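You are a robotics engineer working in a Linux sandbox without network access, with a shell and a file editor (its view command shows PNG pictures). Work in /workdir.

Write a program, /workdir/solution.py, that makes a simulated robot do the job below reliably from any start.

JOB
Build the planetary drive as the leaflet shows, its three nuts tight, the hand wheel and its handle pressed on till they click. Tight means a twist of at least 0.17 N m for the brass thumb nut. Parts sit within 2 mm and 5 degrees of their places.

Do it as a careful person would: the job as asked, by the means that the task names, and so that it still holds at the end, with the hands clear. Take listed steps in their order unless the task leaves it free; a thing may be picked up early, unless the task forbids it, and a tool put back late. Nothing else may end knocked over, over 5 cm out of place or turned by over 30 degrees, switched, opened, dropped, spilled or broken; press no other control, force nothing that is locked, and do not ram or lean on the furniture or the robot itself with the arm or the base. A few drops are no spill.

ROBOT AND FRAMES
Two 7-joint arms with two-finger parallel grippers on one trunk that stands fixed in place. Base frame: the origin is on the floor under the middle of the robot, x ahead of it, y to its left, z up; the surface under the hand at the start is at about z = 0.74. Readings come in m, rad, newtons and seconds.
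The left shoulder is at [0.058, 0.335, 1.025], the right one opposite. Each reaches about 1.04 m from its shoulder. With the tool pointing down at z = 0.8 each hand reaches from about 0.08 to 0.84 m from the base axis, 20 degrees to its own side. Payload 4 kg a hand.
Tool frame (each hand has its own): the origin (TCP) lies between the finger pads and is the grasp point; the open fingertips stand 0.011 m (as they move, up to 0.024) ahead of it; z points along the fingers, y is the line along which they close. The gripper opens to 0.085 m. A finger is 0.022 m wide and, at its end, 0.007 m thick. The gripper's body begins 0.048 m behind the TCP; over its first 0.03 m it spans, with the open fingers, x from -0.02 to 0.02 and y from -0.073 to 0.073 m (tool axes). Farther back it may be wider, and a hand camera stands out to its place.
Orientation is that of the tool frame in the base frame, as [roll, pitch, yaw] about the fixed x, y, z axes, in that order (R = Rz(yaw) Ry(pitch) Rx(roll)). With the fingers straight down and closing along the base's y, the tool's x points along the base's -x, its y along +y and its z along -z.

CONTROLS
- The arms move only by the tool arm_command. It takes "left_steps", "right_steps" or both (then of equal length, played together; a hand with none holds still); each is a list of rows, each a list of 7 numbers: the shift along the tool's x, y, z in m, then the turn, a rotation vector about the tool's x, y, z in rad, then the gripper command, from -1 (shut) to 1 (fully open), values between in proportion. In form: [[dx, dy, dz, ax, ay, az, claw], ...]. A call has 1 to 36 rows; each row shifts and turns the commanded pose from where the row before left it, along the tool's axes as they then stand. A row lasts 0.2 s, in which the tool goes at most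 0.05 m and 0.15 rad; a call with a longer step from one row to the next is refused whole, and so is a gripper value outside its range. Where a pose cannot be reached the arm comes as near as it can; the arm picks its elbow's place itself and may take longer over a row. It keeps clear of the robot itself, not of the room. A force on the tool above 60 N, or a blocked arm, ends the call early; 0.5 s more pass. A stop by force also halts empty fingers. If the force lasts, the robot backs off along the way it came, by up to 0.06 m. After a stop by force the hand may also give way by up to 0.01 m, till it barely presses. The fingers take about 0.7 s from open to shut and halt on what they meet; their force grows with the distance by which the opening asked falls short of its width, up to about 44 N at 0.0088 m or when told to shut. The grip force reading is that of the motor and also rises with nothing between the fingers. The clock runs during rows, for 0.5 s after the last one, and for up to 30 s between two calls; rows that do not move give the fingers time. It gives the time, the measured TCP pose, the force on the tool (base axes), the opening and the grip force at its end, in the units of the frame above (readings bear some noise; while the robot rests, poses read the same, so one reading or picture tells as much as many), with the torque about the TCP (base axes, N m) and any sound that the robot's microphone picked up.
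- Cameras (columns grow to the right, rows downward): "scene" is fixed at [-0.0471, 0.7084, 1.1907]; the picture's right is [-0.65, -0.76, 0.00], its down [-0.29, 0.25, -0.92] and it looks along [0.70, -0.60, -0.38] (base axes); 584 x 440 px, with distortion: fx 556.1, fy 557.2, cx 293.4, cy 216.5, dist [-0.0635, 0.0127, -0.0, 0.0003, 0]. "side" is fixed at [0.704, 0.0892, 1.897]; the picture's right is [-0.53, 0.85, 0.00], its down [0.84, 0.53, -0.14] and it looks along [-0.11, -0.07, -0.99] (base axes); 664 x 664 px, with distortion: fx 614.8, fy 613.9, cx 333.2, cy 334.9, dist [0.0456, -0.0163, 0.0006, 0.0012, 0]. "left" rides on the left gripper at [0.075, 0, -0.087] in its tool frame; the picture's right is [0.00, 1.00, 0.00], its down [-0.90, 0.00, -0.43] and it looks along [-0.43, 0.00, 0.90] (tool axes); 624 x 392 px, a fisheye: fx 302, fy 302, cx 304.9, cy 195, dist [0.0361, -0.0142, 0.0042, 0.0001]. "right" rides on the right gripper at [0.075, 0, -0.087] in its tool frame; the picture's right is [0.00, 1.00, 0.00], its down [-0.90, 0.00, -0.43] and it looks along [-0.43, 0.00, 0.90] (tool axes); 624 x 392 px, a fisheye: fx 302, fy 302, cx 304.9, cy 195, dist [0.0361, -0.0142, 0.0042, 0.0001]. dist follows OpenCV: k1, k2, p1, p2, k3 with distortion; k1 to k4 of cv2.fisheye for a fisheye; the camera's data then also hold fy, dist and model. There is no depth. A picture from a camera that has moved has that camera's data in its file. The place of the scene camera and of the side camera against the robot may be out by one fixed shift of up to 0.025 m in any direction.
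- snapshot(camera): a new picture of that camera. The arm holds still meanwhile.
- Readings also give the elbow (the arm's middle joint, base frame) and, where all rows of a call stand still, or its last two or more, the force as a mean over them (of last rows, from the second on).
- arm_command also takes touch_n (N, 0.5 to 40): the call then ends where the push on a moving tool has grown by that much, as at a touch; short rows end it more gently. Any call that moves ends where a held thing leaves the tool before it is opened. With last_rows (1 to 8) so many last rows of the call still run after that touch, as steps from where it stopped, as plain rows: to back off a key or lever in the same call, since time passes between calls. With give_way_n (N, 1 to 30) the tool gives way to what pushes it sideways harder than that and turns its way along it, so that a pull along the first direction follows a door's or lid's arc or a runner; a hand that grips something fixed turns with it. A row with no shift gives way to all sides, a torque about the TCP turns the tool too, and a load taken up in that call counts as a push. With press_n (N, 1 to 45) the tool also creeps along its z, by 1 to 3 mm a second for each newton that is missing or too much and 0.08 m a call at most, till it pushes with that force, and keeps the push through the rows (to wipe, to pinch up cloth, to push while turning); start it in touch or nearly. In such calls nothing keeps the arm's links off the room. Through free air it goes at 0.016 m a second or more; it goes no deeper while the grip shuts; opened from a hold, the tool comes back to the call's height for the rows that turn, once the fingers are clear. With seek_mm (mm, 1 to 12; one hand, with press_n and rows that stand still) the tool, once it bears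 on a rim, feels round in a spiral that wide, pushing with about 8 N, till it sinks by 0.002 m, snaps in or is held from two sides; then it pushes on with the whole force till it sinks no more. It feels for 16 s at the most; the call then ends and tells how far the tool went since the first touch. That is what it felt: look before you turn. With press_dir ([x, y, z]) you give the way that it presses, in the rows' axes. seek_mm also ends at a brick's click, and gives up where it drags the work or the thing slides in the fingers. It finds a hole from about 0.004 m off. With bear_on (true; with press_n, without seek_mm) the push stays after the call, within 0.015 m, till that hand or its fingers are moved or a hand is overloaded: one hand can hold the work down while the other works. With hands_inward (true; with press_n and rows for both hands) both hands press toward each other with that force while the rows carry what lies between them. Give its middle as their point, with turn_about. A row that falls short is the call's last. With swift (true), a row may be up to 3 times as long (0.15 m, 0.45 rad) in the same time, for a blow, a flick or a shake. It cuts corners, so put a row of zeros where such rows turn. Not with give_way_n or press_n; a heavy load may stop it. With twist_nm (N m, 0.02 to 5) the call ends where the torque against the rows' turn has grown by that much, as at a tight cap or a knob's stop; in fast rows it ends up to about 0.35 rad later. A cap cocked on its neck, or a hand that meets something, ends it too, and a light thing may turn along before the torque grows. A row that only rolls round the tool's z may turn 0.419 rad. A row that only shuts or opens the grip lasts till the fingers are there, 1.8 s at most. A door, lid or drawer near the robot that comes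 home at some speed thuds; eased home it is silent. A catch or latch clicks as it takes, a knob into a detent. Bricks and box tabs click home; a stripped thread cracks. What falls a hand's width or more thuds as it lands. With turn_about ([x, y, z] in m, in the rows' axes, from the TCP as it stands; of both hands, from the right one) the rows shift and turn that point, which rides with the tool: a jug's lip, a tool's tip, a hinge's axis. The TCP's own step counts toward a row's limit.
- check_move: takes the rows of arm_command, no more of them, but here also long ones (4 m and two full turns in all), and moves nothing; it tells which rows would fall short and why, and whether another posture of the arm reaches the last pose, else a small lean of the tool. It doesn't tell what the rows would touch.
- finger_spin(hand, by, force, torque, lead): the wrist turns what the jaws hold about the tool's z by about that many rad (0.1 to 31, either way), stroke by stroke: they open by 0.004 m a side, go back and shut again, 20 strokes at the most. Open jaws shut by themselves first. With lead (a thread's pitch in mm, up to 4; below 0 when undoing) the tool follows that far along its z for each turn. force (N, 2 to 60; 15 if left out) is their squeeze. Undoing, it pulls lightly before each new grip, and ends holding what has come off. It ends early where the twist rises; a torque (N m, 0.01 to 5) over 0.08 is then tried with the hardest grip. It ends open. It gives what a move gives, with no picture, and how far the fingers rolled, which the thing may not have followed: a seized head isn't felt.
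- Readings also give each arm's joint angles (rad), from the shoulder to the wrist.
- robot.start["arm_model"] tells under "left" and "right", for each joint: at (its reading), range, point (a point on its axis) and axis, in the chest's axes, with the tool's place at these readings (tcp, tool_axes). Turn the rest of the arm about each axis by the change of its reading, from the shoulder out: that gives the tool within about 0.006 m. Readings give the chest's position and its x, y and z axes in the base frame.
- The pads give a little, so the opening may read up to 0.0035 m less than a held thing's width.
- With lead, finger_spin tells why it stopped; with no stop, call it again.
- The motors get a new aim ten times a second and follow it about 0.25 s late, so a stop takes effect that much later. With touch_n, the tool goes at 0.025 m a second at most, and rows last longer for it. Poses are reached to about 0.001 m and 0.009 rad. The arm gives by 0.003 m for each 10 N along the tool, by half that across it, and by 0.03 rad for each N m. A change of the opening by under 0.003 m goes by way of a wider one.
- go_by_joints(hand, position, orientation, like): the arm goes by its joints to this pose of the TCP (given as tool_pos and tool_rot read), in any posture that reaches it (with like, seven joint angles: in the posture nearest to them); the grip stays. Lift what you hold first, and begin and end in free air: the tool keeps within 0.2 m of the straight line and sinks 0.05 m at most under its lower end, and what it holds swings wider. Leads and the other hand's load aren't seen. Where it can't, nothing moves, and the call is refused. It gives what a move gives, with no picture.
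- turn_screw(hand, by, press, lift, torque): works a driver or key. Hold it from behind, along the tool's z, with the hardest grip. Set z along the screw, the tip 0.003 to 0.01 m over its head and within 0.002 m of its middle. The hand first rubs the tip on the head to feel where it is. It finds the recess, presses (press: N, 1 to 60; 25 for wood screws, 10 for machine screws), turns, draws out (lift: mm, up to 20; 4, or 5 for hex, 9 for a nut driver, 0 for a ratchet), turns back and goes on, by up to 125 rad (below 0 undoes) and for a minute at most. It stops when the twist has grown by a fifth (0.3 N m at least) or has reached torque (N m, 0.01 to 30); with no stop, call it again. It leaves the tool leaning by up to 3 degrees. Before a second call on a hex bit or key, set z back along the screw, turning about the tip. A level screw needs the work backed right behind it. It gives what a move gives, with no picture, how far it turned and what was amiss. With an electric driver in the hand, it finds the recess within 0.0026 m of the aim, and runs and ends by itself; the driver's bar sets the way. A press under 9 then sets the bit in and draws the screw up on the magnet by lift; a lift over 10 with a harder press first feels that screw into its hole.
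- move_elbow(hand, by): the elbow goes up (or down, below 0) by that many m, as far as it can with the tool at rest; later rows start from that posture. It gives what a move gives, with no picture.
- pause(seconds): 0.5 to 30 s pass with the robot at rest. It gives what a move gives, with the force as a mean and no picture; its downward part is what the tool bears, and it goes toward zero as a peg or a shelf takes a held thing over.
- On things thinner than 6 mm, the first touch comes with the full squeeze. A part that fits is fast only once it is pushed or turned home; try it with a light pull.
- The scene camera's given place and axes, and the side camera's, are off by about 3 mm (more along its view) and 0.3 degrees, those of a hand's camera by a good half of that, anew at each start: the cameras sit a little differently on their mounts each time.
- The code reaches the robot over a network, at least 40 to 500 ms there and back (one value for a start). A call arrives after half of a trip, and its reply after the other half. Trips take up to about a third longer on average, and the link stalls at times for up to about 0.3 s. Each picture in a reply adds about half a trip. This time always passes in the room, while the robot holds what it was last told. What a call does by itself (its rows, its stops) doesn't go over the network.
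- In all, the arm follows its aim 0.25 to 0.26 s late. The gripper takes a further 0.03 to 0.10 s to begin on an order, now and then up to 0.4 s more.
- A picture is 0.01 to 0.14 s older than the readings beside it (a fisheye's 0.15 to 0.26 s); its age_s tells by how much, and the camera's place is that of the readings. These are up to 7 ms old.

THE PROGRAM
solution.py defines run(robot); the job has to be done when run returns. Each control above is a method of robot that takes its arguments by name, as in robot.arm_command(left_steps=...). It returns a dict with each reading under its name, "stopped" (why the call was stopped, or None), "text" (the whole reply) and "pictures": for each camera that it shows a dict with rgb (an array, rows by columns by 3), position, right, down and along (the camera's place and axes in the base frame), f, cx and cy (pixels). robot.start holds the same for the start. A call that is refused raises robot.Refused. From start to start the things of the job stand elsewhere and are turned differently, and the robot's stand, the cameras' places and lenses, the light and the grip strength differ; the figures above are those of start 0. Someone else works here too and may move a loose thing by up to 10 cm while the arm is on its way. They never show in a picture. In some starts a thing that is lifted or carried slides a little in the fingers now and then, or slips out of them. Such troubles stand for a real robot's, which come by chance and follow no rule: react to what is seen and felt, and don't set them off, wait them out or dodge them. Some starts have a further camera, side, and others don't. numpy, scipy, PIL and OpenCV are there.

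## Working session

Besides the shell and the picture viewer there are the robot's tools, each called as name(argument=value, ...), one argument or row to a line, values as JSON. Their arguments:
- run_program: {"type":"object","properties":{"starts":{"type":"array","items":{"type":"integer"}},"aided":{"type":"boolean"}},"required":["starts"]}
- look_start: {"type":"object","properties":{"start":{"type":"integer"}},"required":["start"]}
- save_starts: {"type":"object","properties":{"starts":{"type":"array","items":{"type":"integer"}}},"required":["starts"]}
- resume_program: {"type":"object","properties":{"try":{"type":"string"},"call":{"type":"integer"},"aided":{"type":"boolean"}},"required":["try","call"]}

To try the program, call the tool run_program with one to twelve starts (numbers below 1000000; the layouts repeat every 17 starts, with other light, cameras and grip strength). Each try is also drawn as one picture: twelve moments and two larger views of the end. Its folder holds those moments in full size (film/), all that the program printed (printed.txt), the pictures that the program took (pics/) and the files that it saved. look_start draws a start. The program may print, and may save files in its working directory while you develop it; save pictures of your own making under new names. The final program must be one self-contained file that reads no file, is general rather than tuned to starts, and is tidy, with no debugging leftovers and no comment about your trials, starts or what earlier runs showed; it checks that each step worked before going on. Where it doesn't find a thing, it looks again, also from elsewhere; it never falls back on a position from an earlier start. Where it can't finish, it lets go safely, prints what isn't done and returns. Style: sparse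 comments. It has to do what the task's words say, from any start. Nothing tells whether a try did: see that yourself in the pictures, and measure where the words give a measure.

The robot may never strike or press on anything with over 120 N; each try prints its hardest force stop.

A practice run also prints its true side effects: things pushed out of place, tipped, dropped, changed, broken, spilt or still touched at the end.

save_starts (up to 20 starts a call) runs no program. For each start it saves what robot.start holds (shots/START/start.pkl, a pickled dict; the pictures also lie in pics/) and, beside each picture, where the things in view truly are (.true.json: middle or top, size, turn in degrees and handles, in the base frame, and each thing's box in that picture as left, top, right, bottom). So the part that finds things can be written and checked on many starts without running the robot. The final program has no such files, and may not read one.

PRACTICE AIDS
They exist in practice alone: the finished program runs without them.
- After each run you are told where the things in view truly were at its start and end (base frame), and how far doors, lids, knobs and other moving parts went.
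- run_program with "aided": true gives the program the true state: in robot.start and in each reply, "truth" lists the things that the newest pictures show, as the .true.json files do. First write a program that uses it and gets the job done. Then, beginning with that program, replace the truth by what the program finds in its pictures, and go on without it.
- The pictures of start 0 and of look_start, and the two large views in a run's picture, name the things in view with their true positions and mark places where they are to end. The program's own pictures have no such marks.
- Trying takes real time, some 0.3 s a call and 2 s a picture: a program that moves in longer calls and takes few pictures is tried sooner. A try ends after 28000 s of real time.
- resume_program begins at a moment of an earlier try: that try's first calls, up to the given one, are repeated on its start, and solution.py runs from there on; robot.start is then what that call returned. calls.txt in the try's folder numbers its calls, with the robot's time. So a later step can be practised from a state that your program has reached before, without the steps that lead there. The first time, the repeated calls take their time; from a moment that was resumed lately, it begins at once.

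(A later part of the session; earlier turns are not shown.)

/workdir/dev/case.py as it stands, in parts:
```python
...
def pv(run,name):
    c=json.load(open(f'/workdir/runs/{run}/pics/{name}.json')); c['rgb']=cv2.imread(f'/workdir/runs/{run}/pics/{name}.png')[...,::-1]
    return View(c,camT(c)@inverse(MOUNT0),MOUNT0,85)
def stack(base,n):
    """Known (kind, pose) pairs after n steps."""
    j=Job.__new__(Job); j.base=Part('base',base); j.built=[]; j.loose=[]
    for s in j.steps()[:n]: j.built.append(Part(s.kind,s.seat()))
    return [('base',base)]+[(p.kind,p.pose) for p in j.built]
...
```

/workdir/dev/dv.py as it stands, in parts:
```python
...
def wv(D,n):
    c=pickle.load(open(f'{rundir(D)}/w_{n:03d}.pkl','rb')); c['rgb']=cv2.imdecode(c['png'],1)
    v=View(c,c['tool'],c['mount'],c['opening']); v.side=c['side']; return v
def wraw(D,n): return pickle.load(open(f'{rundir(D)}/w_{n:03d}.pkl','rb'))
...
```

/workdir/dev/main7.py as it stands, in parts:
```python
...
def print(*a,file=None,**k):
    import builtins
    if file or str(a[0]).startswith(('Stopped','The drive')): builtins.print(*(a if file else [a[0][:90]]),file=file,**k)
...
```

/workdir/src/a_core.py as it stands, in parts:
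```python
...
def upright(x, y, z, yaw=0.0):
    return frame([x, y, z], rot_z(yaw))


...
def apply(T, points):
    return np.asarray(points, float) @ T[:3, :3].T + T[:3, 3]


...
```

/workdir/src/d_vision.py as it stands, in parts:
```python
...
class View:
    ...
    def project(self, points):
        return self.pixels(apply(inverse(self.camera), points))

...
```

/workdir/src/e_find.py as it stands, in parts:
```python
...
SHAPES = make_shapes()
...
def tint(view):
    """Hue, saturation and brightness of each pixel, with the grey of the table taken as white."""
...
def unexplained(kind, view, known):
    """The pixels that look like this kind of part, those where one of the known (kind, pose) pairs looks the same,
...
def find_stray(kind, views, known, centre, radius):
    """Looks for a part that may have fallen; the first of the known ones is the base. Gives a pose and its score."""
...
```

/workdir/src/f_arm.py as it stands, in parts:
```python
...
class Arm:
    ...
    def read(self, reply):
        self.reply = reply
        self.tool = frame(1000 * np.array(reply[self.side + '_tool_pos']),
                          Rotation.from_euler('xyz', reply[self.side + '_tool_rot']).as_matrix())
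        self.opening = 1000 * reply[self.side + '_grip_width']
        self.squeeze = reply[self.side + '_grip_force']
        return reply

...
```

```bash
cd /workdir; cat dev/stray.py; cat dev/z_dev.py
```

```text
exec(open('/workdir/dev/dv.py').read())
import time
np.set_printoptions(suppress=True)
V='-v' in sys.argv; sel=[a for a in sys.argv[1:] if a[0]!='-']
def log(*a):
    if V: print(*a)
ims=[]
for D in ('025_start52','025_start55','025_start58'):
    extra=[]
    for i,s in enumerate(pickle.load(open(rundir(D)+'/samples.pkl','rb'))):
        tag=f'{D[-2:]}.{i}'; cache=f'/tmp/stray_{tag}.pkl'
        if sel and tag not in sel:
            try: T=pickle.load(open(cache,'rb')); extra+=[(s['kind'],T)]*(T is not None)
            except FileNotFoundError: pass
            continue
        vs=[wv(D,n) for n in s['views'][:4]]; known=wraw(D,s['views'][0])['parts']+extra
        t=time.time(); T,sc=find_stray(s['kind'],vs,known,s['centre'],130)
        if T is not None and len(s['views'])>4 and apart(apply(T,SHAPES[s['kind']].middle),s['c'])<40:
            tag+=f' ({sc:.2f} {np.degrees(tilt_of(T)):.0f})'; T,sc=find_stray(s['kind'],vs+[wv(D,n) for n in s['views'][4:]],known,T[:3,3],SHAPES[s['kind']].radius+35)
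        pickle.dump(T if sc>0.2 else None,open(cache,'wb'))
        if T is None: print(tag,s['kind'],'none',s['truth'] and s['truth']['tilt']); continue
        if sc>0.2: extra.append((s['kind'],T))
        P=apply(T,SHAPES[s['kind']].skin); c=(P.min(0)+P.max(0))/2
        print(tag,s['kind'],f"{sc:.2f} tilt {np.degrees(tilt_of(T)):.0f}/{s['truth'] and s['truth']['tilt']} low {P[:,2].min()-TABLE:.1f}",'' if s['c'] is None else np.round(c-s['c']),f'{time.time()-t:.0f}s',flush=True)
        v=wv(D,s['views'][-2]); im=overlay(SHAPES[s['kind']],T,v,250,margin=1.4); cv2.putText(im,f"{tag} {sc:.2f}",(3,14),0,0.5,(255,0,0),1); ims.append(im)
grid(ims,7)


import pickle as _pk, base64 as _b64, time as _time, traceback as _tb
np.set_printoptions(suppress=True, linewidth=200)
_LOG=open('log.txt','w')
_C=[0,0.0]
def log(*a): print(f'[{_C[0]} {_C[1]:.0f}s]',*a,file=_LOG,flush=True)
_N=[0]
_view=Arm.view
def _view2(self,reply):
    v=_view(self,reply); _N[0]+=1; v.n=_N[0]
    _pk.dump(dict(png=cv2.imencode('.png',v.rgb)[1],f=v.focal[0],fy=v.focal[1],cx=v.centre[0],cy=v.centre[1],dist=v.dist,tool=v.tool,mount=v.mount,opening=v.opening,side=self.side,
        held=self.held and self.held.kind,hold=self.hold,parts=[(p.kind,p.pose) for p in _J[0].built+_J[0].loose+[_J[0].base] if p] if _J else []),open(f'w_{_N[0]:03d}.pkl','wb'))
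    log(f'   (look {_N[0]} {self.side})',np.round(self.reply.get(self.side+'_joint angles',[0]),1))
    return v
Arm.view=_view2
_J=[]
class Spy:
    def __init__(s,r): s.r=r; s.start=r.start; s.Refused=r.Refused
    def __getattr__(s,k):
        f=getattr(s.r,k)
        def g(**kw):
            o=f(**kw); _C[0]+=1; _C[1]=o.get('time',_C[1])
            extra=[l for l in o['text'].split('\n') if not l.startswith(('time:','left_','right_','chest ')) and 'joints allow' not in l and k!='snapshot']
            if extra: log('   !',k,[e.replace('the force on the tool changed by as much as was asked; the commanded pose now lies on the row\'s line, as far along as the tool got','touch') for e in extra])
            return o
        return g
def dump(job,name):
    st=dict(call=_C[0],base=job.base.pose,leaflet=job.leaflet,border=job.border,clutter=job.clutter.astype(np.float32),loose=[(p.kind,p.pose) for p in job.loose],built=[(p.kind,p.pose) for p in job.built],
        active=job.arms.index(job.active),arms=[(a.mount,a.aim,a.asked,job.loose.index(a.held) if a.held else None,a.hold) for a in job.arms],shoulders=[a.shoulder for a in job.arms])
    _pk.dump(st,open(f'state_{name}.pkl','wb')); log('STATE',name,'call',_C[0])
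def restore(robot,blob):
    st=_pk.loads(_b64.b64decode(blob))
    job=Job(robot); _C[0]=st['call']
    job.base=Part('base',st['base']); job.leaflet=st['leaflet']; job.border=st['border']; job.clutter=st['clutter']
    job.loose=[Part(*p) for p in st['loose']]; job.built=[Part(*p) for p in st['built']]; job.active=job.arms[st['active']]
    for a,(m,aim,asked,held,hold) in zip(job.arms,st['arms']):
        a.mount,a.aim,a.asked,a.hold=m,aim,asked,hold; a.held=None if held is None else job.loose[held]
        if np.linalg.norm(a.aim[:3,3]-a.tool[:3,3])>6 or np.abs(a.aim-a.tool)[:3,:3].max()>0.03: log('DIVERGED',a.side,np.round(a.aim-a.tool,2)[:3].ravel()); a.aim=a.tool
    return job
_send=Arm.send
def _send2(self,rows,**o):
    want=self.aim
    for r in rows: want=want@frame(1000*np.array(r[:3]),rot(r[3:6]))
    ok=_send(self,rows,**o)
    if VERBOSE: log('      .',self.side[0],len(rows),o or '',np.round(self.tool[:3,3]-want[:3,3],1),np.round(1000*rotvec(self.tool[:3,:3]@want[:3,:3].T)),'F',self.force,'w',round(self.opening,1))
    return ok
Arm.send=_send2
VERBOSE=False
def where(arm, goal):
    E = arm.tool @ arm.hold
    return f'{np.round(E[:3, 3] - goal[:3, 3], 2)} rot {np.round(np.degrees(rotvec(E[:3, :3] @ goal[:3, :3].T)), 1)} F {arm.force} w {arm.opening:.1f}'

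Arm.force=property(lambda s:np.array(s.reply[s.side+'_force']))
```

```bash
cd /workdir; time python dev/stray.py 2>&1 | tail -40; cat dev/dv.py; ls /tmp/*.py
```

```text
52.0 nut none 180
52.1 nut 0.59 tilt 3/[] low -0.3  2s
52.2 (0.75 2) bearing 0.69 tilt 1/0 low -0.3 [-0.  0. -0.] 11s
52.3 wheel 0.61 tilt 0/[] low 1.0  8s
52.4 handle none []
52.5 nut none 90
55.0 (0.65 0) planet 0.62 tilt 0/0 low 0.4 [ 0. -0.  0.] 4s
55.1 (0.50 90) planet 0.53 tilt 90/90 low -0.2 [-2.  3. -1.] 6s
55.2 (0.57 4) nut 0.61 tilt 2/0 low 0.0 [ 0. -0.  1.] 3s
55.3 (0.54 1) planet 0.55 tilt 0/0 low 0.9 [-1. -0.  1.] 4s
55.4 (0.54 5) bearing 0.54 tilt 2/0 low 0.5 [0. 0. 1.] 10s
55.5 (0.39 0) sun 0.40 tilt 0/0 low 1.0 [ 0. -0.  1.] 5s
55.6 (0.45 0) ring 0.42 tilt 0/0 low -0.3 [-13. -11.   0.] 8s
55.7 handle 0.47 tilt 88/[] low 1.3  2s
55.8 (0.54 1) planet 0.53 tilt 1/0 low 1.5 [-0. -0.  2.] 6s
55.9 (0.54 45) nut 0.35 tilt 39/48 low 9.4 [ 0. -2.  2.] 5s
55.10 planet 0.51 tilt 175/138 low 21.3 [ 32. -59.  19.] 6s
55.11 wheel 0.49 tilt 2/[] low 0.1  9s
55.12 (0.49 1) sun carrier 0.47 tilt 0/0 low 41.4 [-0.  1.  1.] 9s
55.13 nut 0.54 tilt 6/[] low 0.7  2s
55.14 (0.50 25) bridge 0.49 tilt 25/25 low -0.1 [-10.   6.  -3.] 9s
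58.0 (0.61 2) nut 0.68 tilt 1/0 low 0.1 [-0.  0.  1.] 4s
58.1 (0.54 7) bridge 0.56 tilt 8/7 low 0.1 [21. 12. -1.] 9s
58.2 wheel 0.56 tilt 175/[] low 27.8  10s
58.3 (0.57 178) nut 0.57 tilt 179/180 low -0.4 [0. 0. 0.] 4s
58.4 (0.64 12) planet 0.61 tilt 12/12 low 49.8 [ 1. -0. -1.] 7s
58.5 (0.55 24) ring 0.55 tilt 24/24 low -0.2 [ 8. 12.  5.] 9s
58.6 (0.47 108) sun 0.45 tilt 108/109 low -0.3 [ 5. -5.  6.] 6s
58.7 (0.61 1) planet 0.58 tilt 0/0 low -0.3 [-1.  0. -0.] 6s
58.8 handle 0.51 tilt 88/[] low -0.5  2s
58.9 nut 0.69 tilt 2/[] low 0.0  5s
58.10 planet 0.70 tilt 0/138 low 0.6 [-106. -122.  -10.] 5s
58.11 (0.53 126) planet 0.48 tilt 125/126 low 0.6 [3. 0. 3.] 8s
58.12 (0.61 0) planet 0.61 tilt 0/0 low 40.7 [-0. -0. -0.] 14s
import sys,glob,pickle; sys.path.insert(0,'/workdir/dev')
for f in sorted(glob.glob('/workdir/src/[a-e]_*.py')): exec(open(f).read())
from PIL import Image
from geo import grid
def _mount():
    a=np.array([-np.sin(0.4446),0,np.cos(0.4446)]); r=np.array([0,1.,0])
    return frame([75.2,0,-87.4],np.array([r,np.cross(a,r),a]).T)
MOUNT0=_mount()
def camT(c): return frame(np.array(c['position'])*1000,Rotation.from_matrix(np.array([c['right'],c['down'],c['along']]).T).as_matrix())
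def pk(D,t): return pickle.load(open(glob.glob(f'/workdir/runs/{D}*/v_{t}.pkl')[0],'rb'))
def oldview(D,t,mount=None,src='cam'):
    c=pk(D,t)
    tool=camT(c)@inverse(MOUNT0) if src=='cam' else frame(c['p']*1000,c['R'])
    return View(c,tool,MOUNT0 if mount is None else mount,c.get('w',0.085)*1000)
def overlay(shape,T,v,size=420,others=(),margin=1.15):
    p,d=visible_edges(shape,T,v,others)
    uv=v.project(apply(T,p)) if len(p) else v.project(T[None,:3,3])
    lo,hi=uv.min(0),uv.max(0); c=(lo+hi)/2; h=max((hi-lo).max()/2*margin+3,20); s=size/(2*h)
    M=np.array([[s,0,size/2-s*c[0]],[0,s,size/2-s*c[1]]])
    im=cv2.warpAffine(v.rgb,M,(size,size),flags=cv2.INTER_CUBIC)
    im=((im/255.)**0.8*255).astype(np.uint8)
    for q in uv*s+M[:,2]: cv2.circle(im,(int(q[0]*16),int(q[1]*16)),14,(255,0,255),-1,cv2.LINE_AA,4)
    return im
def rundir(D): return sorted(glob.glob(f'/workdir/runs/{D}*'))[0]
def wv(D,n):
    c=pickle.load(open(f'{rundir(D)}/w_{n:03d}.pkl','rb')); c['rgb']=cv2.imdecode(c['png'],1)
    v=View(c,c['tool'],c['mount'],c['opening']); v.side=c['side']; return v
def wraw(D,n): return pickle.load(open(f'{rundir(D)}/w_{n:03d}.pkl','rb'))
def show(D,n,kind=None,size=460,T=None,margin=1.25):
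    v=wv(D,n); c=wraw(D,n)
    if kind is None and c['held']: kind,T=c['held'],v.tool@c['hold']
    elif T is None:
        ps=[p for k,p in c['parts'] if k==kind]; T=min(ps,key=lambda p:apart(p[:3,3],v.tool[:3,3]))
    im=overlay(SHAPES[kind],T,v,size,margin=margin); cv2.putText(im,f'{n} {kind}',(4,16),0,0.55,(255,255,0),1); return im
def state(D,k): return pickle.load(open(rundir(D)+f'/state_{k:02d}.pkl','rb'))
def scene(v,parts,cen,half=100,size=900,dots=True,only=None):
    uv0=v.project(np.array(cen,float)[None])[0]; s=size/(2*half)
    M=np.array([[s,0,size/2-s*uv0[0]],[0,s,size/2-s*uv0[1]]])
    im=cv2.warpAffine(v.rgb,M,(size,size),flags=cv2.INTER_CUBIC); im=((im/255.)**0.8*255).astype(np.uint8)
    for j,(k,P) in enumerate(parts if dots else []):
        if only and k not in only: continue
        p,d=visible_edges(SHAPES[k],P,v,[(SHAPES[a],b) for i,(a,b) in enumerate(parts) if i!=j])
        if len(p):
            for q in v.project(apply(P,p))*s+M[:,2]: cv2.circle(im,(int(q[0]*16),int(q[1]*16)),18,(255,0,255),-1,cv2.LINE_AA,4)
    return im
/tmp/a.py
/tmp/e.py
/tmp/e1.py
/tmp/e2.py
/tmp/e3.py
/tmp/e4.py
/tmp/e5.py
/tmp/e6.py
/tmp/e7.py
/tmp/e8.py
/tmp/l.py
/tmp/m.py
/tmp/main.py
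/tmp/p.py
/tmp/t.py
/tmp/t1.py
/tmp/t2.py
/tmp/t3.py
/tmp/t4.py
/tmp/v.py
/tmp/w1.py
/tmp/w2.py
real	3m21.821s
user	3m17.136s
sys	0m0.540s
```

```bash
cd /workdir; ls -lt /tmp/*.py | head -5; cat /tmp/t1.py; echo ------; cat /tmp/t3.py; echo -----; cat /tmp/t4.py; cat src/d_vision.py
```

```text
-rw-r--r-- 1 agent agent  1579 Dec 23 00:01 /tmp/t2.py
-rw-r--r-- 1 agent agent   698 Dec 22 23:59 /tmp/t.py
-rw-r--r-- 1 agent agent   857 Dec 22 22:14 /tmp/e.py
-rw-r--r-- 1 agent agent  1482 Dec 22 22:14 /tmp/p.py
-rw-r--r-- 1 agent agent  1321 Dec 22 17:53 /tmp/w2.py
import sys; sys.argv=['x']; __name__='x'
exec(open('/workdir/dev/fake.py').read())
Arm.can_follow=lambda s,*p: True
job=load('021_start35')
for kind,tilt in (('nut',90),('nut',180),('planet',139),('planet',90),('planet',180),('sun',108),('handle',86),('handle',180),('wheel',160),('bearing',90),('sun carrier',50),('sun carrier',180),('pulley carrier',180),('pulley carrier',70),('ring',25),('ring',180),('bridge',25),('bridge',180)):
  out=[]
  for az in (0,1.57,3.14):
    part=[p for p in job.loose if p.kind==kind][0]; old=part.pose
    T=frame([480,60,0],rot_z(az)@rot([0,np.radians(tilt),0])); part.pose=shifted(T,UP*(TABLE-apply(T,part.shape.skin)[:,2].min()))
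    t=time.time(); c,ch=best_waist_grip(job.arm_costs(),part,job.obstacles(*job.loose))
    if ch is None: out.append('none'); part.pose=old; continue
    arm,T,w,ld=ch; part.width=w; hold=inverse(T)@part.pose; need=upright_pitch(hold); spots=job.free_spots(part)
    for limit in np.radians([58,50,42,34,20]):
        g=resting(part,hold,np.clip(need,-limit,limit)); goal=job.best_spot(arm,g,T,spots)[1]
        if goal is not None: break
    F=goal@g@hold
    out.append(f'{arm.side[0]} w{w} L{np.degrees(leaning(T)/15):.0f} ->{np.degrees(tilt_of(F)):.0f} fall {apply(F,part.shape.skin)[:,2].min()-TABLE:.0f} {time.time()-t:.1f}s')
    part.pose=old; part.width=GRIPS[kind][1]
  print(kind,tilt,' | '.join(out))
------
import sys; sys.argv=['x']; __name__='x'
exec(open('/workdir/dev/fake.py').read())
job=load('021_start35'); c=wraw('026_start66',27); arm=job.arms[1]; arm.aim=arm.tool=c['tool']; arm.opening=arm.asked=85
job.loose=[Part(*p) for p in c['parts'] if p[0]!='base']
print(np.round(arm.aim,2),arm.stretch(arm.aim),arm.wound(arm.aim))
place=np.array([970,-207,747.]); height=7+65+17
over = np.array([*place[:2], TABLE + height]); over -= polar(np.clip(apart(over, arm.shoulder) - 690, 0, 0.4 * height), arm.bearing(over))
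T=job.clear_above(arm,arm.facing(over,4.6),25); print(np.round(T,2),arm.stretch(T),arm.wound(T))
path=route(arm,T,job.obstacles())
for P in path: print(np.round(P[:3,3]),round(arm.stretch(P)),round(arm.wound(P),2),round(np.degrees(leaning(P)/15)))
rows=arm.rows(path,240); A=arm.aim
for r in rows: A=A@frame(1000*np.array(r[:3]),rot(r[3:6])); print(np.round(A[:3,3]),round(arm.stretch(A)))
-----
import sys; sys.argv=['x']; __name__='x'
exec(open('/workdir/dev/fake.py').read())
job=load('021_start35'); c=wraw('026_start66',27); arm=job.arms[1]; arm.aim=arm.tool=c['tool']; arm.opening=arm.asked=85
job.loose=[Part(*p) for p in c['parts'] if p[0]!='base']
job.leaflet=find_leaflet([wv('026_start66',n) for n in range(1,18)],job.base.pose); print(np.round(job.leaflet,2))
place=np.array([970,-207,747.]); height=7+65+17
over = np.array([*place[:2], TABLE + height]); over -= polar(np.clip(apart(over, arm.shoulder) - 690, 0, 0.4 * height), arm.bearing(over))
T=job.clear_above(arm,arm.facing(over,4.6),25); print(np.round(T,2),arm.stretch(T),arm.wound(T),clearance(T,85,job.obstacles()))
path=route(arm,T,job.obstacles())
for P in path[::3]+path[-1:]: print(np.round(P[:3,3]),round(arm.stretch(P)),round(arm.wound(P),2),round(np.degrees(leaning(P)/15)))
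rows=arm.rows(path,240)+arm.rows([T],240,path[-1]); A=arm.aim
for r in rows: A=A@frame(1000*np.array(r[:3]),rot(r[3:6])); print(np.round(A[:3,3]),round(arm.stretch(A)))
# ---------------------------------------------------------------- pictures

class View:
    """One hand-camera picture. `tool` is the TCP's frame, `mount` the camera's frame in it."""

    def __init__(self, picture, tool, mount, opening):
        self.rgb = np.ascontiguousarray(picture['rgb'])
        self.focal = np.array([picture['f'], picture.get('fy', picture['f'])], float)
        self.centre = np.array([picture['cx'], picture['cy']], float)
        self.dist = np.array(picture['dist'], float)
        self.tool, self.mount, self.opening = tool, mount, opening
        self.size = np.array(self.rgb.shape[1::-1])
        self.smooth = cv2.GaussianBlur(self.rgb.astype(np.float32), (0, 0), 0.6)
        self.field, self.tint = edge_field(self.smooth), None

    @property
    def camera(self):
        return self.tool @ self.mount

    def pixels(self, q):
        r = np.hypot(q[..., 0], q[..., 1]) + 1e-9
        angle = np.arctan2(r, q[..., 2])
        k, a2 = self.dist, angle * angle
        scale = angle * (1 + a2 * (k[0] + a2 * (k[1] + a2 * (k[2] + a2 * k[3])))) / r
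        return q[..., :2] * scale[..., None] * self.focal + self.centre

    def project(self, points):
        return self.pixels(apply(inverse(self.camera), points))

    def sample(self, image, uv):
        uv = uv.astype(np.float32)
        return cv2.remap(image, uv[..., 0], uv[..., 1], cv2.INTER_LINEAR, borderMode=cv2.BORDER_REPLICATE)

    def sees(self, points):
        """Which points lie inside the picture and are not behind the gripper."""
        uv = self.project(points)
        seen = ((uv > 3) & (uv < self.size - 4)).all(-1)
        seen &= np.linalg.norm((uv - self.centre) / self.focal, axis=-1) < 1.04
        eye = self.mount[:3, 3]
        ray = apply(inverse(self.tool), points) - eye
        ray[np.abs(ray) < 1e-6] = 1e-6
        for low, high in finger_boxes(self.opening):
            a, b = (low - 1 - eye) / ray, (high + 1 - eye) / ray
            enter, leave = np.minimum(a, b).max(-1), np.maximum(a, b).min(-1)
            seen &= (enter > leave) | (enter > 1)
        return seen


def visible_edges(shape, T, view, others=()):
    """Edge points of `shape` at T that the view shows, past the (shape, pose) pairs in `others`."""
    eye = view.camera[:3, 3]
    points, directions = shape.edges(apply(inverse(T), eye))
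    world = apply(T, points)
    keep = view.sees(world) & (np.linalg.norm(
        view.project(apply(T, points + directions)) - view.project(world), axis=1)
        > 0.3 * view.focal[0] / np.linalg.norm(world - eye, axis=1))
    for other, pose in others:
        if keep.any():
            back = inverse(pose)
            keep[keep] = ~other.hides(apply(back, world[keep] + 0.3 * UP), apply(back, eye))
    return points[keep], directions[keep]


def image_normals(view, to_camera, points, directions):
    uv = view.pixels(apply(to_camera, points))
    along = view.pixels(apply(to_camera, points + 0.1 * directions)) - uv
    along /= np.linalg.norm(along, axis=1)[:, None] + 1e-12
    return uv, along[:, ::-1] * [1, -1]


def nearest_edges(view, uv, normal, reach):
    """For each point, the offset along its normal to the likeliest edge, and a weight for it."""
    steps = np.arange(-np.ceil(reach) - 1.5, np.ceil(reach) + 1.6, 0.5)
    profile = view.sample(view.smooth, uv[:, None] + normal[:, None] * steps[:, None])
    slope = np.linalg.norm(profile[:, 2:] - profile[:, :-2], axis=2)
    before, here, after = slope[:, :-2], slope[:, 1:-1], slope[:, 2:]
    at = steps[2:-2]
    peak = (here >= before) & (here > after)
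    best = np.argmax(peak * np.sqrt(here) * np.exp(-0.5 * (at / (0.6 * reach)) ** 2), axis=1)
    pick = np.arange(len(uv)), best
    offset = at[best] + 0.25 * (before[pick] - after[pick]) / np.minimum(before[pick] - 2 * here[pick] + after[pick], -1e-3)
    strength = here[pick] ** 2
    return offset, peak[pick] * strength / (strength + 8.0 ** 2)


def align(shape, views, place, spread, reaches=(4, 2.5, 1.5), others=()):
    """Edge fit. place(x, view) gives the part's pose and the camera's; spread is how free each of x is.

    Gives x and a score, 0 to 1."""
    spread = np.asarray(spread, float)
    x, free = np.zeros(len(spread)), np.flatnonzero(spread)
    score = 0.0

    def to_camera(x, view):
        part, camera = place(x, view)
        return inverse(camera) @ part

    for reach in reaches:
        edges = [(v, *visible_edges(shape, v.camera @ to_camera(x, v), v, others)) for v in views]
        edges = [e for e in edges if len(e[1]) > 5]
        if not edges:
            return x, 0.0
        for _ in range(3):
            J, error, weight = [], [], []
            for view, points, directions in edges:
                uv, normal = image_normals(view, to_camera(x, view), points, directions)
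                offset, trust = nearest_edges(view, uv, normal, reach)
                columns = []
                for i in free:
                    step = np.zeros(len(x))
                    step[i] = 1e-3 * spread[i]
                    columns.append(((view.pixels(apply(to_camera(x + step, view), points)) - uv) * normal).sum(1) * 1e3)
                J.append(np.array(columns).T)
                error.append(offset)
                weight.append(trust)
            J, error, weight = np.vstack(J), np.concatenate(error), np.concatenate(weight)
            step, prior = np.zeros(len(free)), x[free] / spread[free]
            for _ in range(4):
                w = weight / (1 + ((error - J @ step) / (0.35 * reach)) ** 2)
                step = np.linalg.solve((J.T * w) @ J + np.eye(len(free)), (J.T * w) @ error - prior)
            x[free] += step * spread[free]
        score = float(np.mean(weight * np.exp(-((error - J @ step) / 0.8) ** 2)))
    return x, score


def fit_pose(shape, views, T, spread, reaches=(4, 2.5, 1.5), others=()):
    """Refines T; spread is per shift along and turn about the base axes. Gives the pose and a score, 0 to 1."""
    x, score = align(shape, views, lambda x, view: (nudged(T, x), view.camera), spread, reaches, others)
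    return nudged(T, x), score


def edge_field(image):
    """Per pixel, the doubled angle of the edge's normal as a vector of length 0 (flat) to 1."""
    gx, gy = (cv2.Sobel(image, cv2.CV_32F, *d) / 8 for d in ((1, 0), (0, 1)))
    xx, yy, xy = (gx * gx).sum(2), (gy * gy).sum(2), (gx * gy).sum(2)
    total = xx + yy
    floor = 25 + 0.5 * cv2.GaussianBlur(total, (0, 0), 2.0)
    return cv2.GaussianBlur(np.dstack([xx - yy, 2 * xy]) / (total + floor)[..., None], (0, 0), 0.7)


def search(shape, views, T, radius, turns=(0.0,), others=(), axes=np.eye(3)[:2]):
    """Tries T at each of `turns` about its own axis, shifted along two axes. Gives the best pose and its support."""
    step = 1.4 * min(np.linalg.norm(v.camera[:3, 3] - T[:3, 3]) / v.focal[0] for v in views)
    line = np.arange(-np.ceil(radius / step), np.ceil(radius / step) + 1) * step
    shifts = np.stack(np.meshgrid(line, line), -1).reshape(-1, 2)
    shifts = shifts[np.linalg.norm(shifts, axis=1) <= radius + step / 2]
    best = (T, -1.0)
    for turn in turns:
        pose = T @ upright(0, 0, 0, turn)
        total, count = np.zeros(len(shifts)), 0
        for view in views:
            points, directions = visible_edges(shape, pose, view, others)
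            every = len(points) // 300 + 1
            points, directions = points[::every], directions[::every]
            if len(points) < 5:
                continue
            uv, normal = image_normals(view, inverse(view.camera) @ pose, points, directions)
            moves = np.array([view.project(apply(pose, points) + a) - uv for a in axes])
            field = view.sample(view.field, uv + np.tensordot(shifts, moves, 1))
            total += field[..., 0] @ (normal[:, 0] ** 2 - normal[:, 1] ** 2) + field[..., 1] @ (2 * normal.prod(1))
            count += len(points)
        i = np.argmax(total)
        if count and total[i] / count > best[1]:
            best = shifted(pose, shifts[i] @ axes), total[i] / count
    return best
```

```bash
cd /workdir; cat /tmp/t.py; ls runs/041_start156/pics | grep png | sed -n '1,400p' | tr '\n' ' ' | tail -c 1800; cat runs/041_start156/printed.txt
```

```text
exec(open('/workdir/dev/case.py').read())
import time
V=[pv('041_start156',f'{n}_left') for n in(407,409,411,413)]
for v,(_,T) in zip(V,pickle.load(open('/tmp/v156.pkl','rb'))): v.tool=T
known=stack(upright(615,-10,740),13)
t=time.time()
P=[p for L in leans((0.6,8),(1.0,12),(1.4,14)) for p in circles(DISCS['bearing'][1],V,np.array([615,-10,840.]),65,L)]
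print(time.time()-t)
T,s=find_disc('bearing',V,known,P,leans((0,1),(0.2,6))); print(s,np.round(apply(T,SHAPES['bearing'].middle)),np.degrees(tilt_of(T)),time.time()-t)
pickle.dump(T,open('/tmp/T156.pkl','wb'))
cv2.imwrite('/tmp/a.png',np.hstack([overlay(SHAPES['bearing'],T,v,400,[(SHAPES[k],P) for k,P in known],2.5)[...,::-1] for v in V]))
_right.png 077_left.png 087_left.png 100_left.png 102_left.png 110_left.png 123_left.png 126_left.png 136_left.png 148_left.png 150_left.png 159_left.png 166_left.png 173_right.png 181_right.png 189_right.png 192_right.png 199_right.png 209_right.png 211_right.png 220_right.png 228_right.png 230_right.png 238_right.png 258_right.png 260_right.png 262_right.png 264_right.png 268_right.png 275_right.png 283_right.png 286_right.png 293_right.png 303_right.png 305_right.png 313_right.png 325_right.png 327_right.png 337_right.png 343_right.png 358_left.png 360_left.png 369_left.png 380_left.png 384_left.png 391_left.png 397_left.png 407_left.png 409_left.png 411_left.png 413_left.png 415_left.png 417_left.png 421_left.png 424_left.png 427_right.png 430_right.png 432_right.png 434_right.png 436_right.png 439_right.png 441_right.png 443_right.png 446_right.png 448_right.png 450_right.png 452_right.png 455_right.png 457_right.png 459_right.png 461_right.png 464_right.png 466_right.png 468_right.png 470_right.png 472_right.png 474_right.png 476_right.png 478_right.png 481_right.png 483_right.png 485_right.png 487_right.png 489_right.png 491_right.png 493_right.png 496_right.png 498_right.png 500_right.png 502_right.png 504_right.png 506_right.png 508_right.png 510_right.png 512_right.png 515_right.png 518_right.png 520_right.png 522_right.png 525_right.png 528_right.png 531_right.png 533_right.png 539_left.png 542_left.png 545_left.png 547_left.png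 553_right.png 555_right.png 557_right.png 559_right.png 562_right.png 564_right.png 566_right.png 568_right.png 571_right.png 574_right.png 576_right.png 578_right.png 582_right.png 584_right.png 586_right.png 588_right.png 591_right.png 593_right.png 595_right.png 597_right.png 599_right.png 602_right.png 604_right.png 606_right.png planet: the planet does not mesh
bearing: the left hand was stopped: stopped in row 4 (left hand): the held thing left the tool; the commanded pose is now the measured one
bearing: no way to grip the bearing
bearing: no way to grip the bearing
bearing: no way to grip the bearing
bearing: no way to grip the bearing
bearing: no way to grip the bearing
bearing: no way to grip the bearing
bearing: no way to grip the bearing
Stopped: the bearing could not be fitted. Not done: bearing, nut, nut, nut, wheel, handle.
```

```bash
cd /workdir; cat > /tmp/t5.py <<'E'
exec(open('/workdir/dev/case.py').read())
import time
np.set_printoptions(suppress=True)
V=[pv('041_start156',f'{n}_right') for n in(599,602,604,606)]
c=np.mean([v.tool[:3,3] for v in V],0); print(c)
known=stack(upright(615,-10,740),13)
t=time.time()
T,s=find_stray('bearing',V,known,c,70); print(s,None if T is None else np.round(apply(T,SHAPES['bearing'].middle)),time.time()-t)
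E
python /tmp/t5.py
```

```text
[ 850.329804   -176.80307996  977.83827991]
    disc bearing at [ 906. -226.  863.] match 51 tilt 10 inside 0.00 floats True score 0.30
    disc bearing at [ 903. -194.  806.] match 43 tilt 15 inside 0.00 floats True score 0.34
    disc bearing at [ 903. -183.  746.] match 42 tilt 37 inside 0.30 floats False score 0.31
    disc bearing at [ 800. -111.  761.] match 36 tilt 35 inside 0.00 floats True score 0.25
    disc bearing at [ 852. -119.  857.] match 36 tilt 36 inside 0.00 floats True score 0.36
    disc bearing at [ 886. -195.  827.] match 36 tilt 16 inside 0.00 floats True score 0.28
    disc bearing at [ 843. -215.  848.] match 35 tilt 13 inside 0.00 floats True score 0.36
    disc bearing at [ 865. -159.  782.] match 31 tilt 43 inside 0.00 floats True score 0.31
    stray bearing misfit 2.10 tilt 118 at [ 871. -177.  788.] low 34.4 score 0.32
    stray bearing misfit 2.07 tilt 63 at [ 870. -174.  784.] low 30.6 score 0.21
    stray bearing misfit 2.14 tilt 82 at [ 858. -182.  835.] low 82.5 score 0.27
    stray bearing misfit 2.17 tilt 135 at [ 864. -178.  793.] low 41.5 score 0.25
    stray bearing misfit 2.27 tilt 7 at [ 870. -183.  788.] low 42.6 score 0.22
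    stray bearing misfit 2.23 tilt 9 at [ 867. -182.  746.] low 0.3 score 0.27
    stray bearing misfit 2.28 tilt 175 at [ 869. -182.  787.] low 42.1 score 0.24
    stray bearing misfit 2.18 tilt 175 at [ 871. -182.  743.] low -2.7 score 0.27
    stray bearing misfit 1.81 tilt 83 at [ 803. -228.  784.] low 31.5 score 0.32
    stray bearing misfit 1.84 tilt 98 at [ 803. -224.  782.] low 29.3 score 0.32
    stray bearing misfit 1.82 tilt 116 at [ 802. -226.  785.] low 32.1 score 0.30
    stray bearing misfit 1.83 tilt 62 at [ 802. -226.  782.] low 29.2 score 0.29
    stray bearing misfit 2.01 tilt 5 at [ 803. -229.  784.] low 39.5 score 0.28
    stray bearing misfit 2.15 tilt 6 at [ 800. -228.  744.] low -0.5 score 0.33
    stray bearing misfit 2.01 tilt 176 at [ 805. -229.  783.] low 38.0 score 0.32
    stray bearing misfit 2.13 tilt 174 at [ 801. -228.  746.] low 0.5 score 0.35
    stray bearing misfit 2.11 tilt 90 at [ 919. -117.  756.] low 3.6 score 0.16
    stray bearing misfit 2.13 tilt 98 at [ 918. -121.  754.] low 0.9 score 0.18
    stray bearing misfit 2.21 tilt 86 at [ 909. -127.  766.] low 13.3 score 0.25
    stray bearing misfit 2.18 tilt 101 at [ 914. -127.  762.] low 8.5 score 0.33
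    stray bearing misfit 2.34 tilt 1 at [ 919. -119.  755.] low 10.9 score 0.16
    stray bearing misfit 2.30 tilt 6 at [ 918. -119.  745.] low -0.2 score 0.17
    stray bearing misfit 2.33 tilt 178 at [ 919. -119.  755.] low 10.0 score 0.17
    stray bearing misfit 2.29 tilt 174 at [ 918. -118.  744.] low -1.3 score 0.17
    disc bearing at [ 884. -234.  754.] match 78 tilt 91 inside 0.05 floats False score 0.35
    disc bearing at [ 875. -220.  791.] match 65 tilt 86 inside 0.00 floats True score 0.37
    disc bearing at [ 865. -233.  813.] match 65 tilt 77 inside 0.00 floats True score 0.35
    disc bearing at [ 866. -230.  824.] match 64 tilt 76 inside 0.00 floats True score 0.34
    disc bearing at [ 854. -193.  867.] match 63 tilt 90 inside 0.00 floats True score 0.32
    disc bearing at [ 865. -235.  802.] match 63 tilt 73 inside 0.00 floats True score 0.34
    disc bearing at [ 889. -195.  823.] match 63 tilt 86 inside 0.00 floats True score 0.31
    disc bearing at [ 867. -228.  834.] match 63 tilt 70 inside 0.00 floats True score 0.27
0.29353642875511504 [ 889. -234.  751.] 33.73613452911377
```

```bash
cd /workdir; grep -n -A14 "DROP pulley" runs/036_start123/log.txt | cut -c1-170 | head -40; ls runs | tr '\n' ' '; du -sh runs; df -h . | tail -1
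```

```text
52:[65 139s] DROP pulley carrier [ -0.   0. 110.]
53-[65 139s] TROUBLE provoked
54-[67 140s]    (look 22 left) [ 0.7  0.8  0.5  1.1 -0.4  1.3 -1.2]
55-[69 144s]    (look 23 left) [ 0.5  0.8  0.2  1.1 -0.2  1.3  0.1]
56-[71 149s]    (look 24 left) [ 0.3  0.8 -0.2  1.1  0.1  1.3  1.5]
57-[73 153s]    (look 25 left) [ 0.2  0.9 -0.5  1.1  0.4  1.3  2.8]
58-[73 153s]   built pulley carrier [-0.99 -1.48 -3.36] yaw -1.5 score 0.17
59-[73 153s]   seen ring [-0.4  0.1  0. ] score 0.65 colour 1.00
60-[73 153s]   seen sun carrier [-0.2 -0.2  0. ] score 0.60 colour 0.99
61-[73 153s]   seen planet [ 0.1 -0.1  0. ] score 0.67 colour 1.00
62-[73 153s]   seen planet [-0.2 -0.1  0. ] score 0.67 colour 0.99
63-[73 153s]     stray pulley carrier misfit 1.64 tilt 68 at [782.  29. 808.] low 34.1 score 0.23
64-[73 153s]     stray pulley carrier misfit 1.85 tilt 120 at [788.  32. 804.] low 22.8 score 0.29
65-[73 153s]     stray pulley carrier misfit 1.83 tilt 59 at [785.  29. 806.] low 34.1 score 0.27
66-[73 153s]     stray pulley carrier misfit 2.00 tilt 82 at [805.  27. 796.] low 29.2 score 0.25
002_start0 003_start0 004_start0 005_start0 006_start17 006_start18 006_start20 006_start23 006_start24 006_start25 006_start27 006_start31 007_start0 008_start0 009_start0 010_start17 011_start17 012_start17 013_start17 014_start17 015_start17 016_start17 017_start17 018_start17 019_start17 020_start17 021_start35 021_start36 021_start39 021_start42 021_start43 021_start48 022_start43 023_start43 024_start43 025_start52 025_start55 025_start58 026_start61 026_start64 026_start66 026_start67 027_start66 028_start102 028_start103 028_start104 028_start105 028_start106 028_start107 029_start108 029_start109 029_start110 029_start111 029_start112 029_start113 031_start108 032_start108 032_start114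 032_start115 032_start116 032_start117 032_start118 033_start108 033_start114 033_start118 034_start118 035_start118 036_start119 036_start120 036_start122 036_start123 036_start124 036_start126 037_start127 037_start128 037_start129 038_start130 038_start131 038_start132 038_start133 038_start134 038_start135 039_start136 039_start137 039_start138 039_start139 039_start140 039_start141 039_start143 039_start144 039_start145 039_start146 039_start147 039_start148 040_start125 040_start141 041_start149 041_start150 041_start151 041_start152 041_start153 041_start154 041_start155 041_start156 041_start157 041_start158 041_start159 041_start160 4.6G	runs
/dev/vda        252G  6.2G   75G   8% /
```

```bash
cd /workdir; cat > /tmp/t6.py <<'E'
exec(open('/workdir/dev/case.py').read())
D='036_start123'
V=[wv(D,n) for n in(22,23,24,25)]; known=wraw(D,22)['parts']; base=known[-1][1]
rows=[]
for v in V:
    m,d,_=unexplained('pulley carrier',v,known)
    uv=v.project(base[None,:3,3])[0].astype(int); sl=np.s_[max(uv[1]-130,0):max(uv[1]-130,0)+240,uv[0]-130:uv[0]+130]
    val=tint(v)[...,2]
    rows.append(np.vstack([v.rgb[sl][...,::-1],np.dstack([m*255,d*255,0*m]).astype(np.uint8)[sl],np.dstack([(val>0.8)*255,(val>1.0)*255,(val>1.2)*255]).astype(np.uint8)[sl]]))
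cv2.imwrite('/tmp/a.png',np.hstack(rows))
E
python /tmp/t6.py
```

```text
(no output)
```

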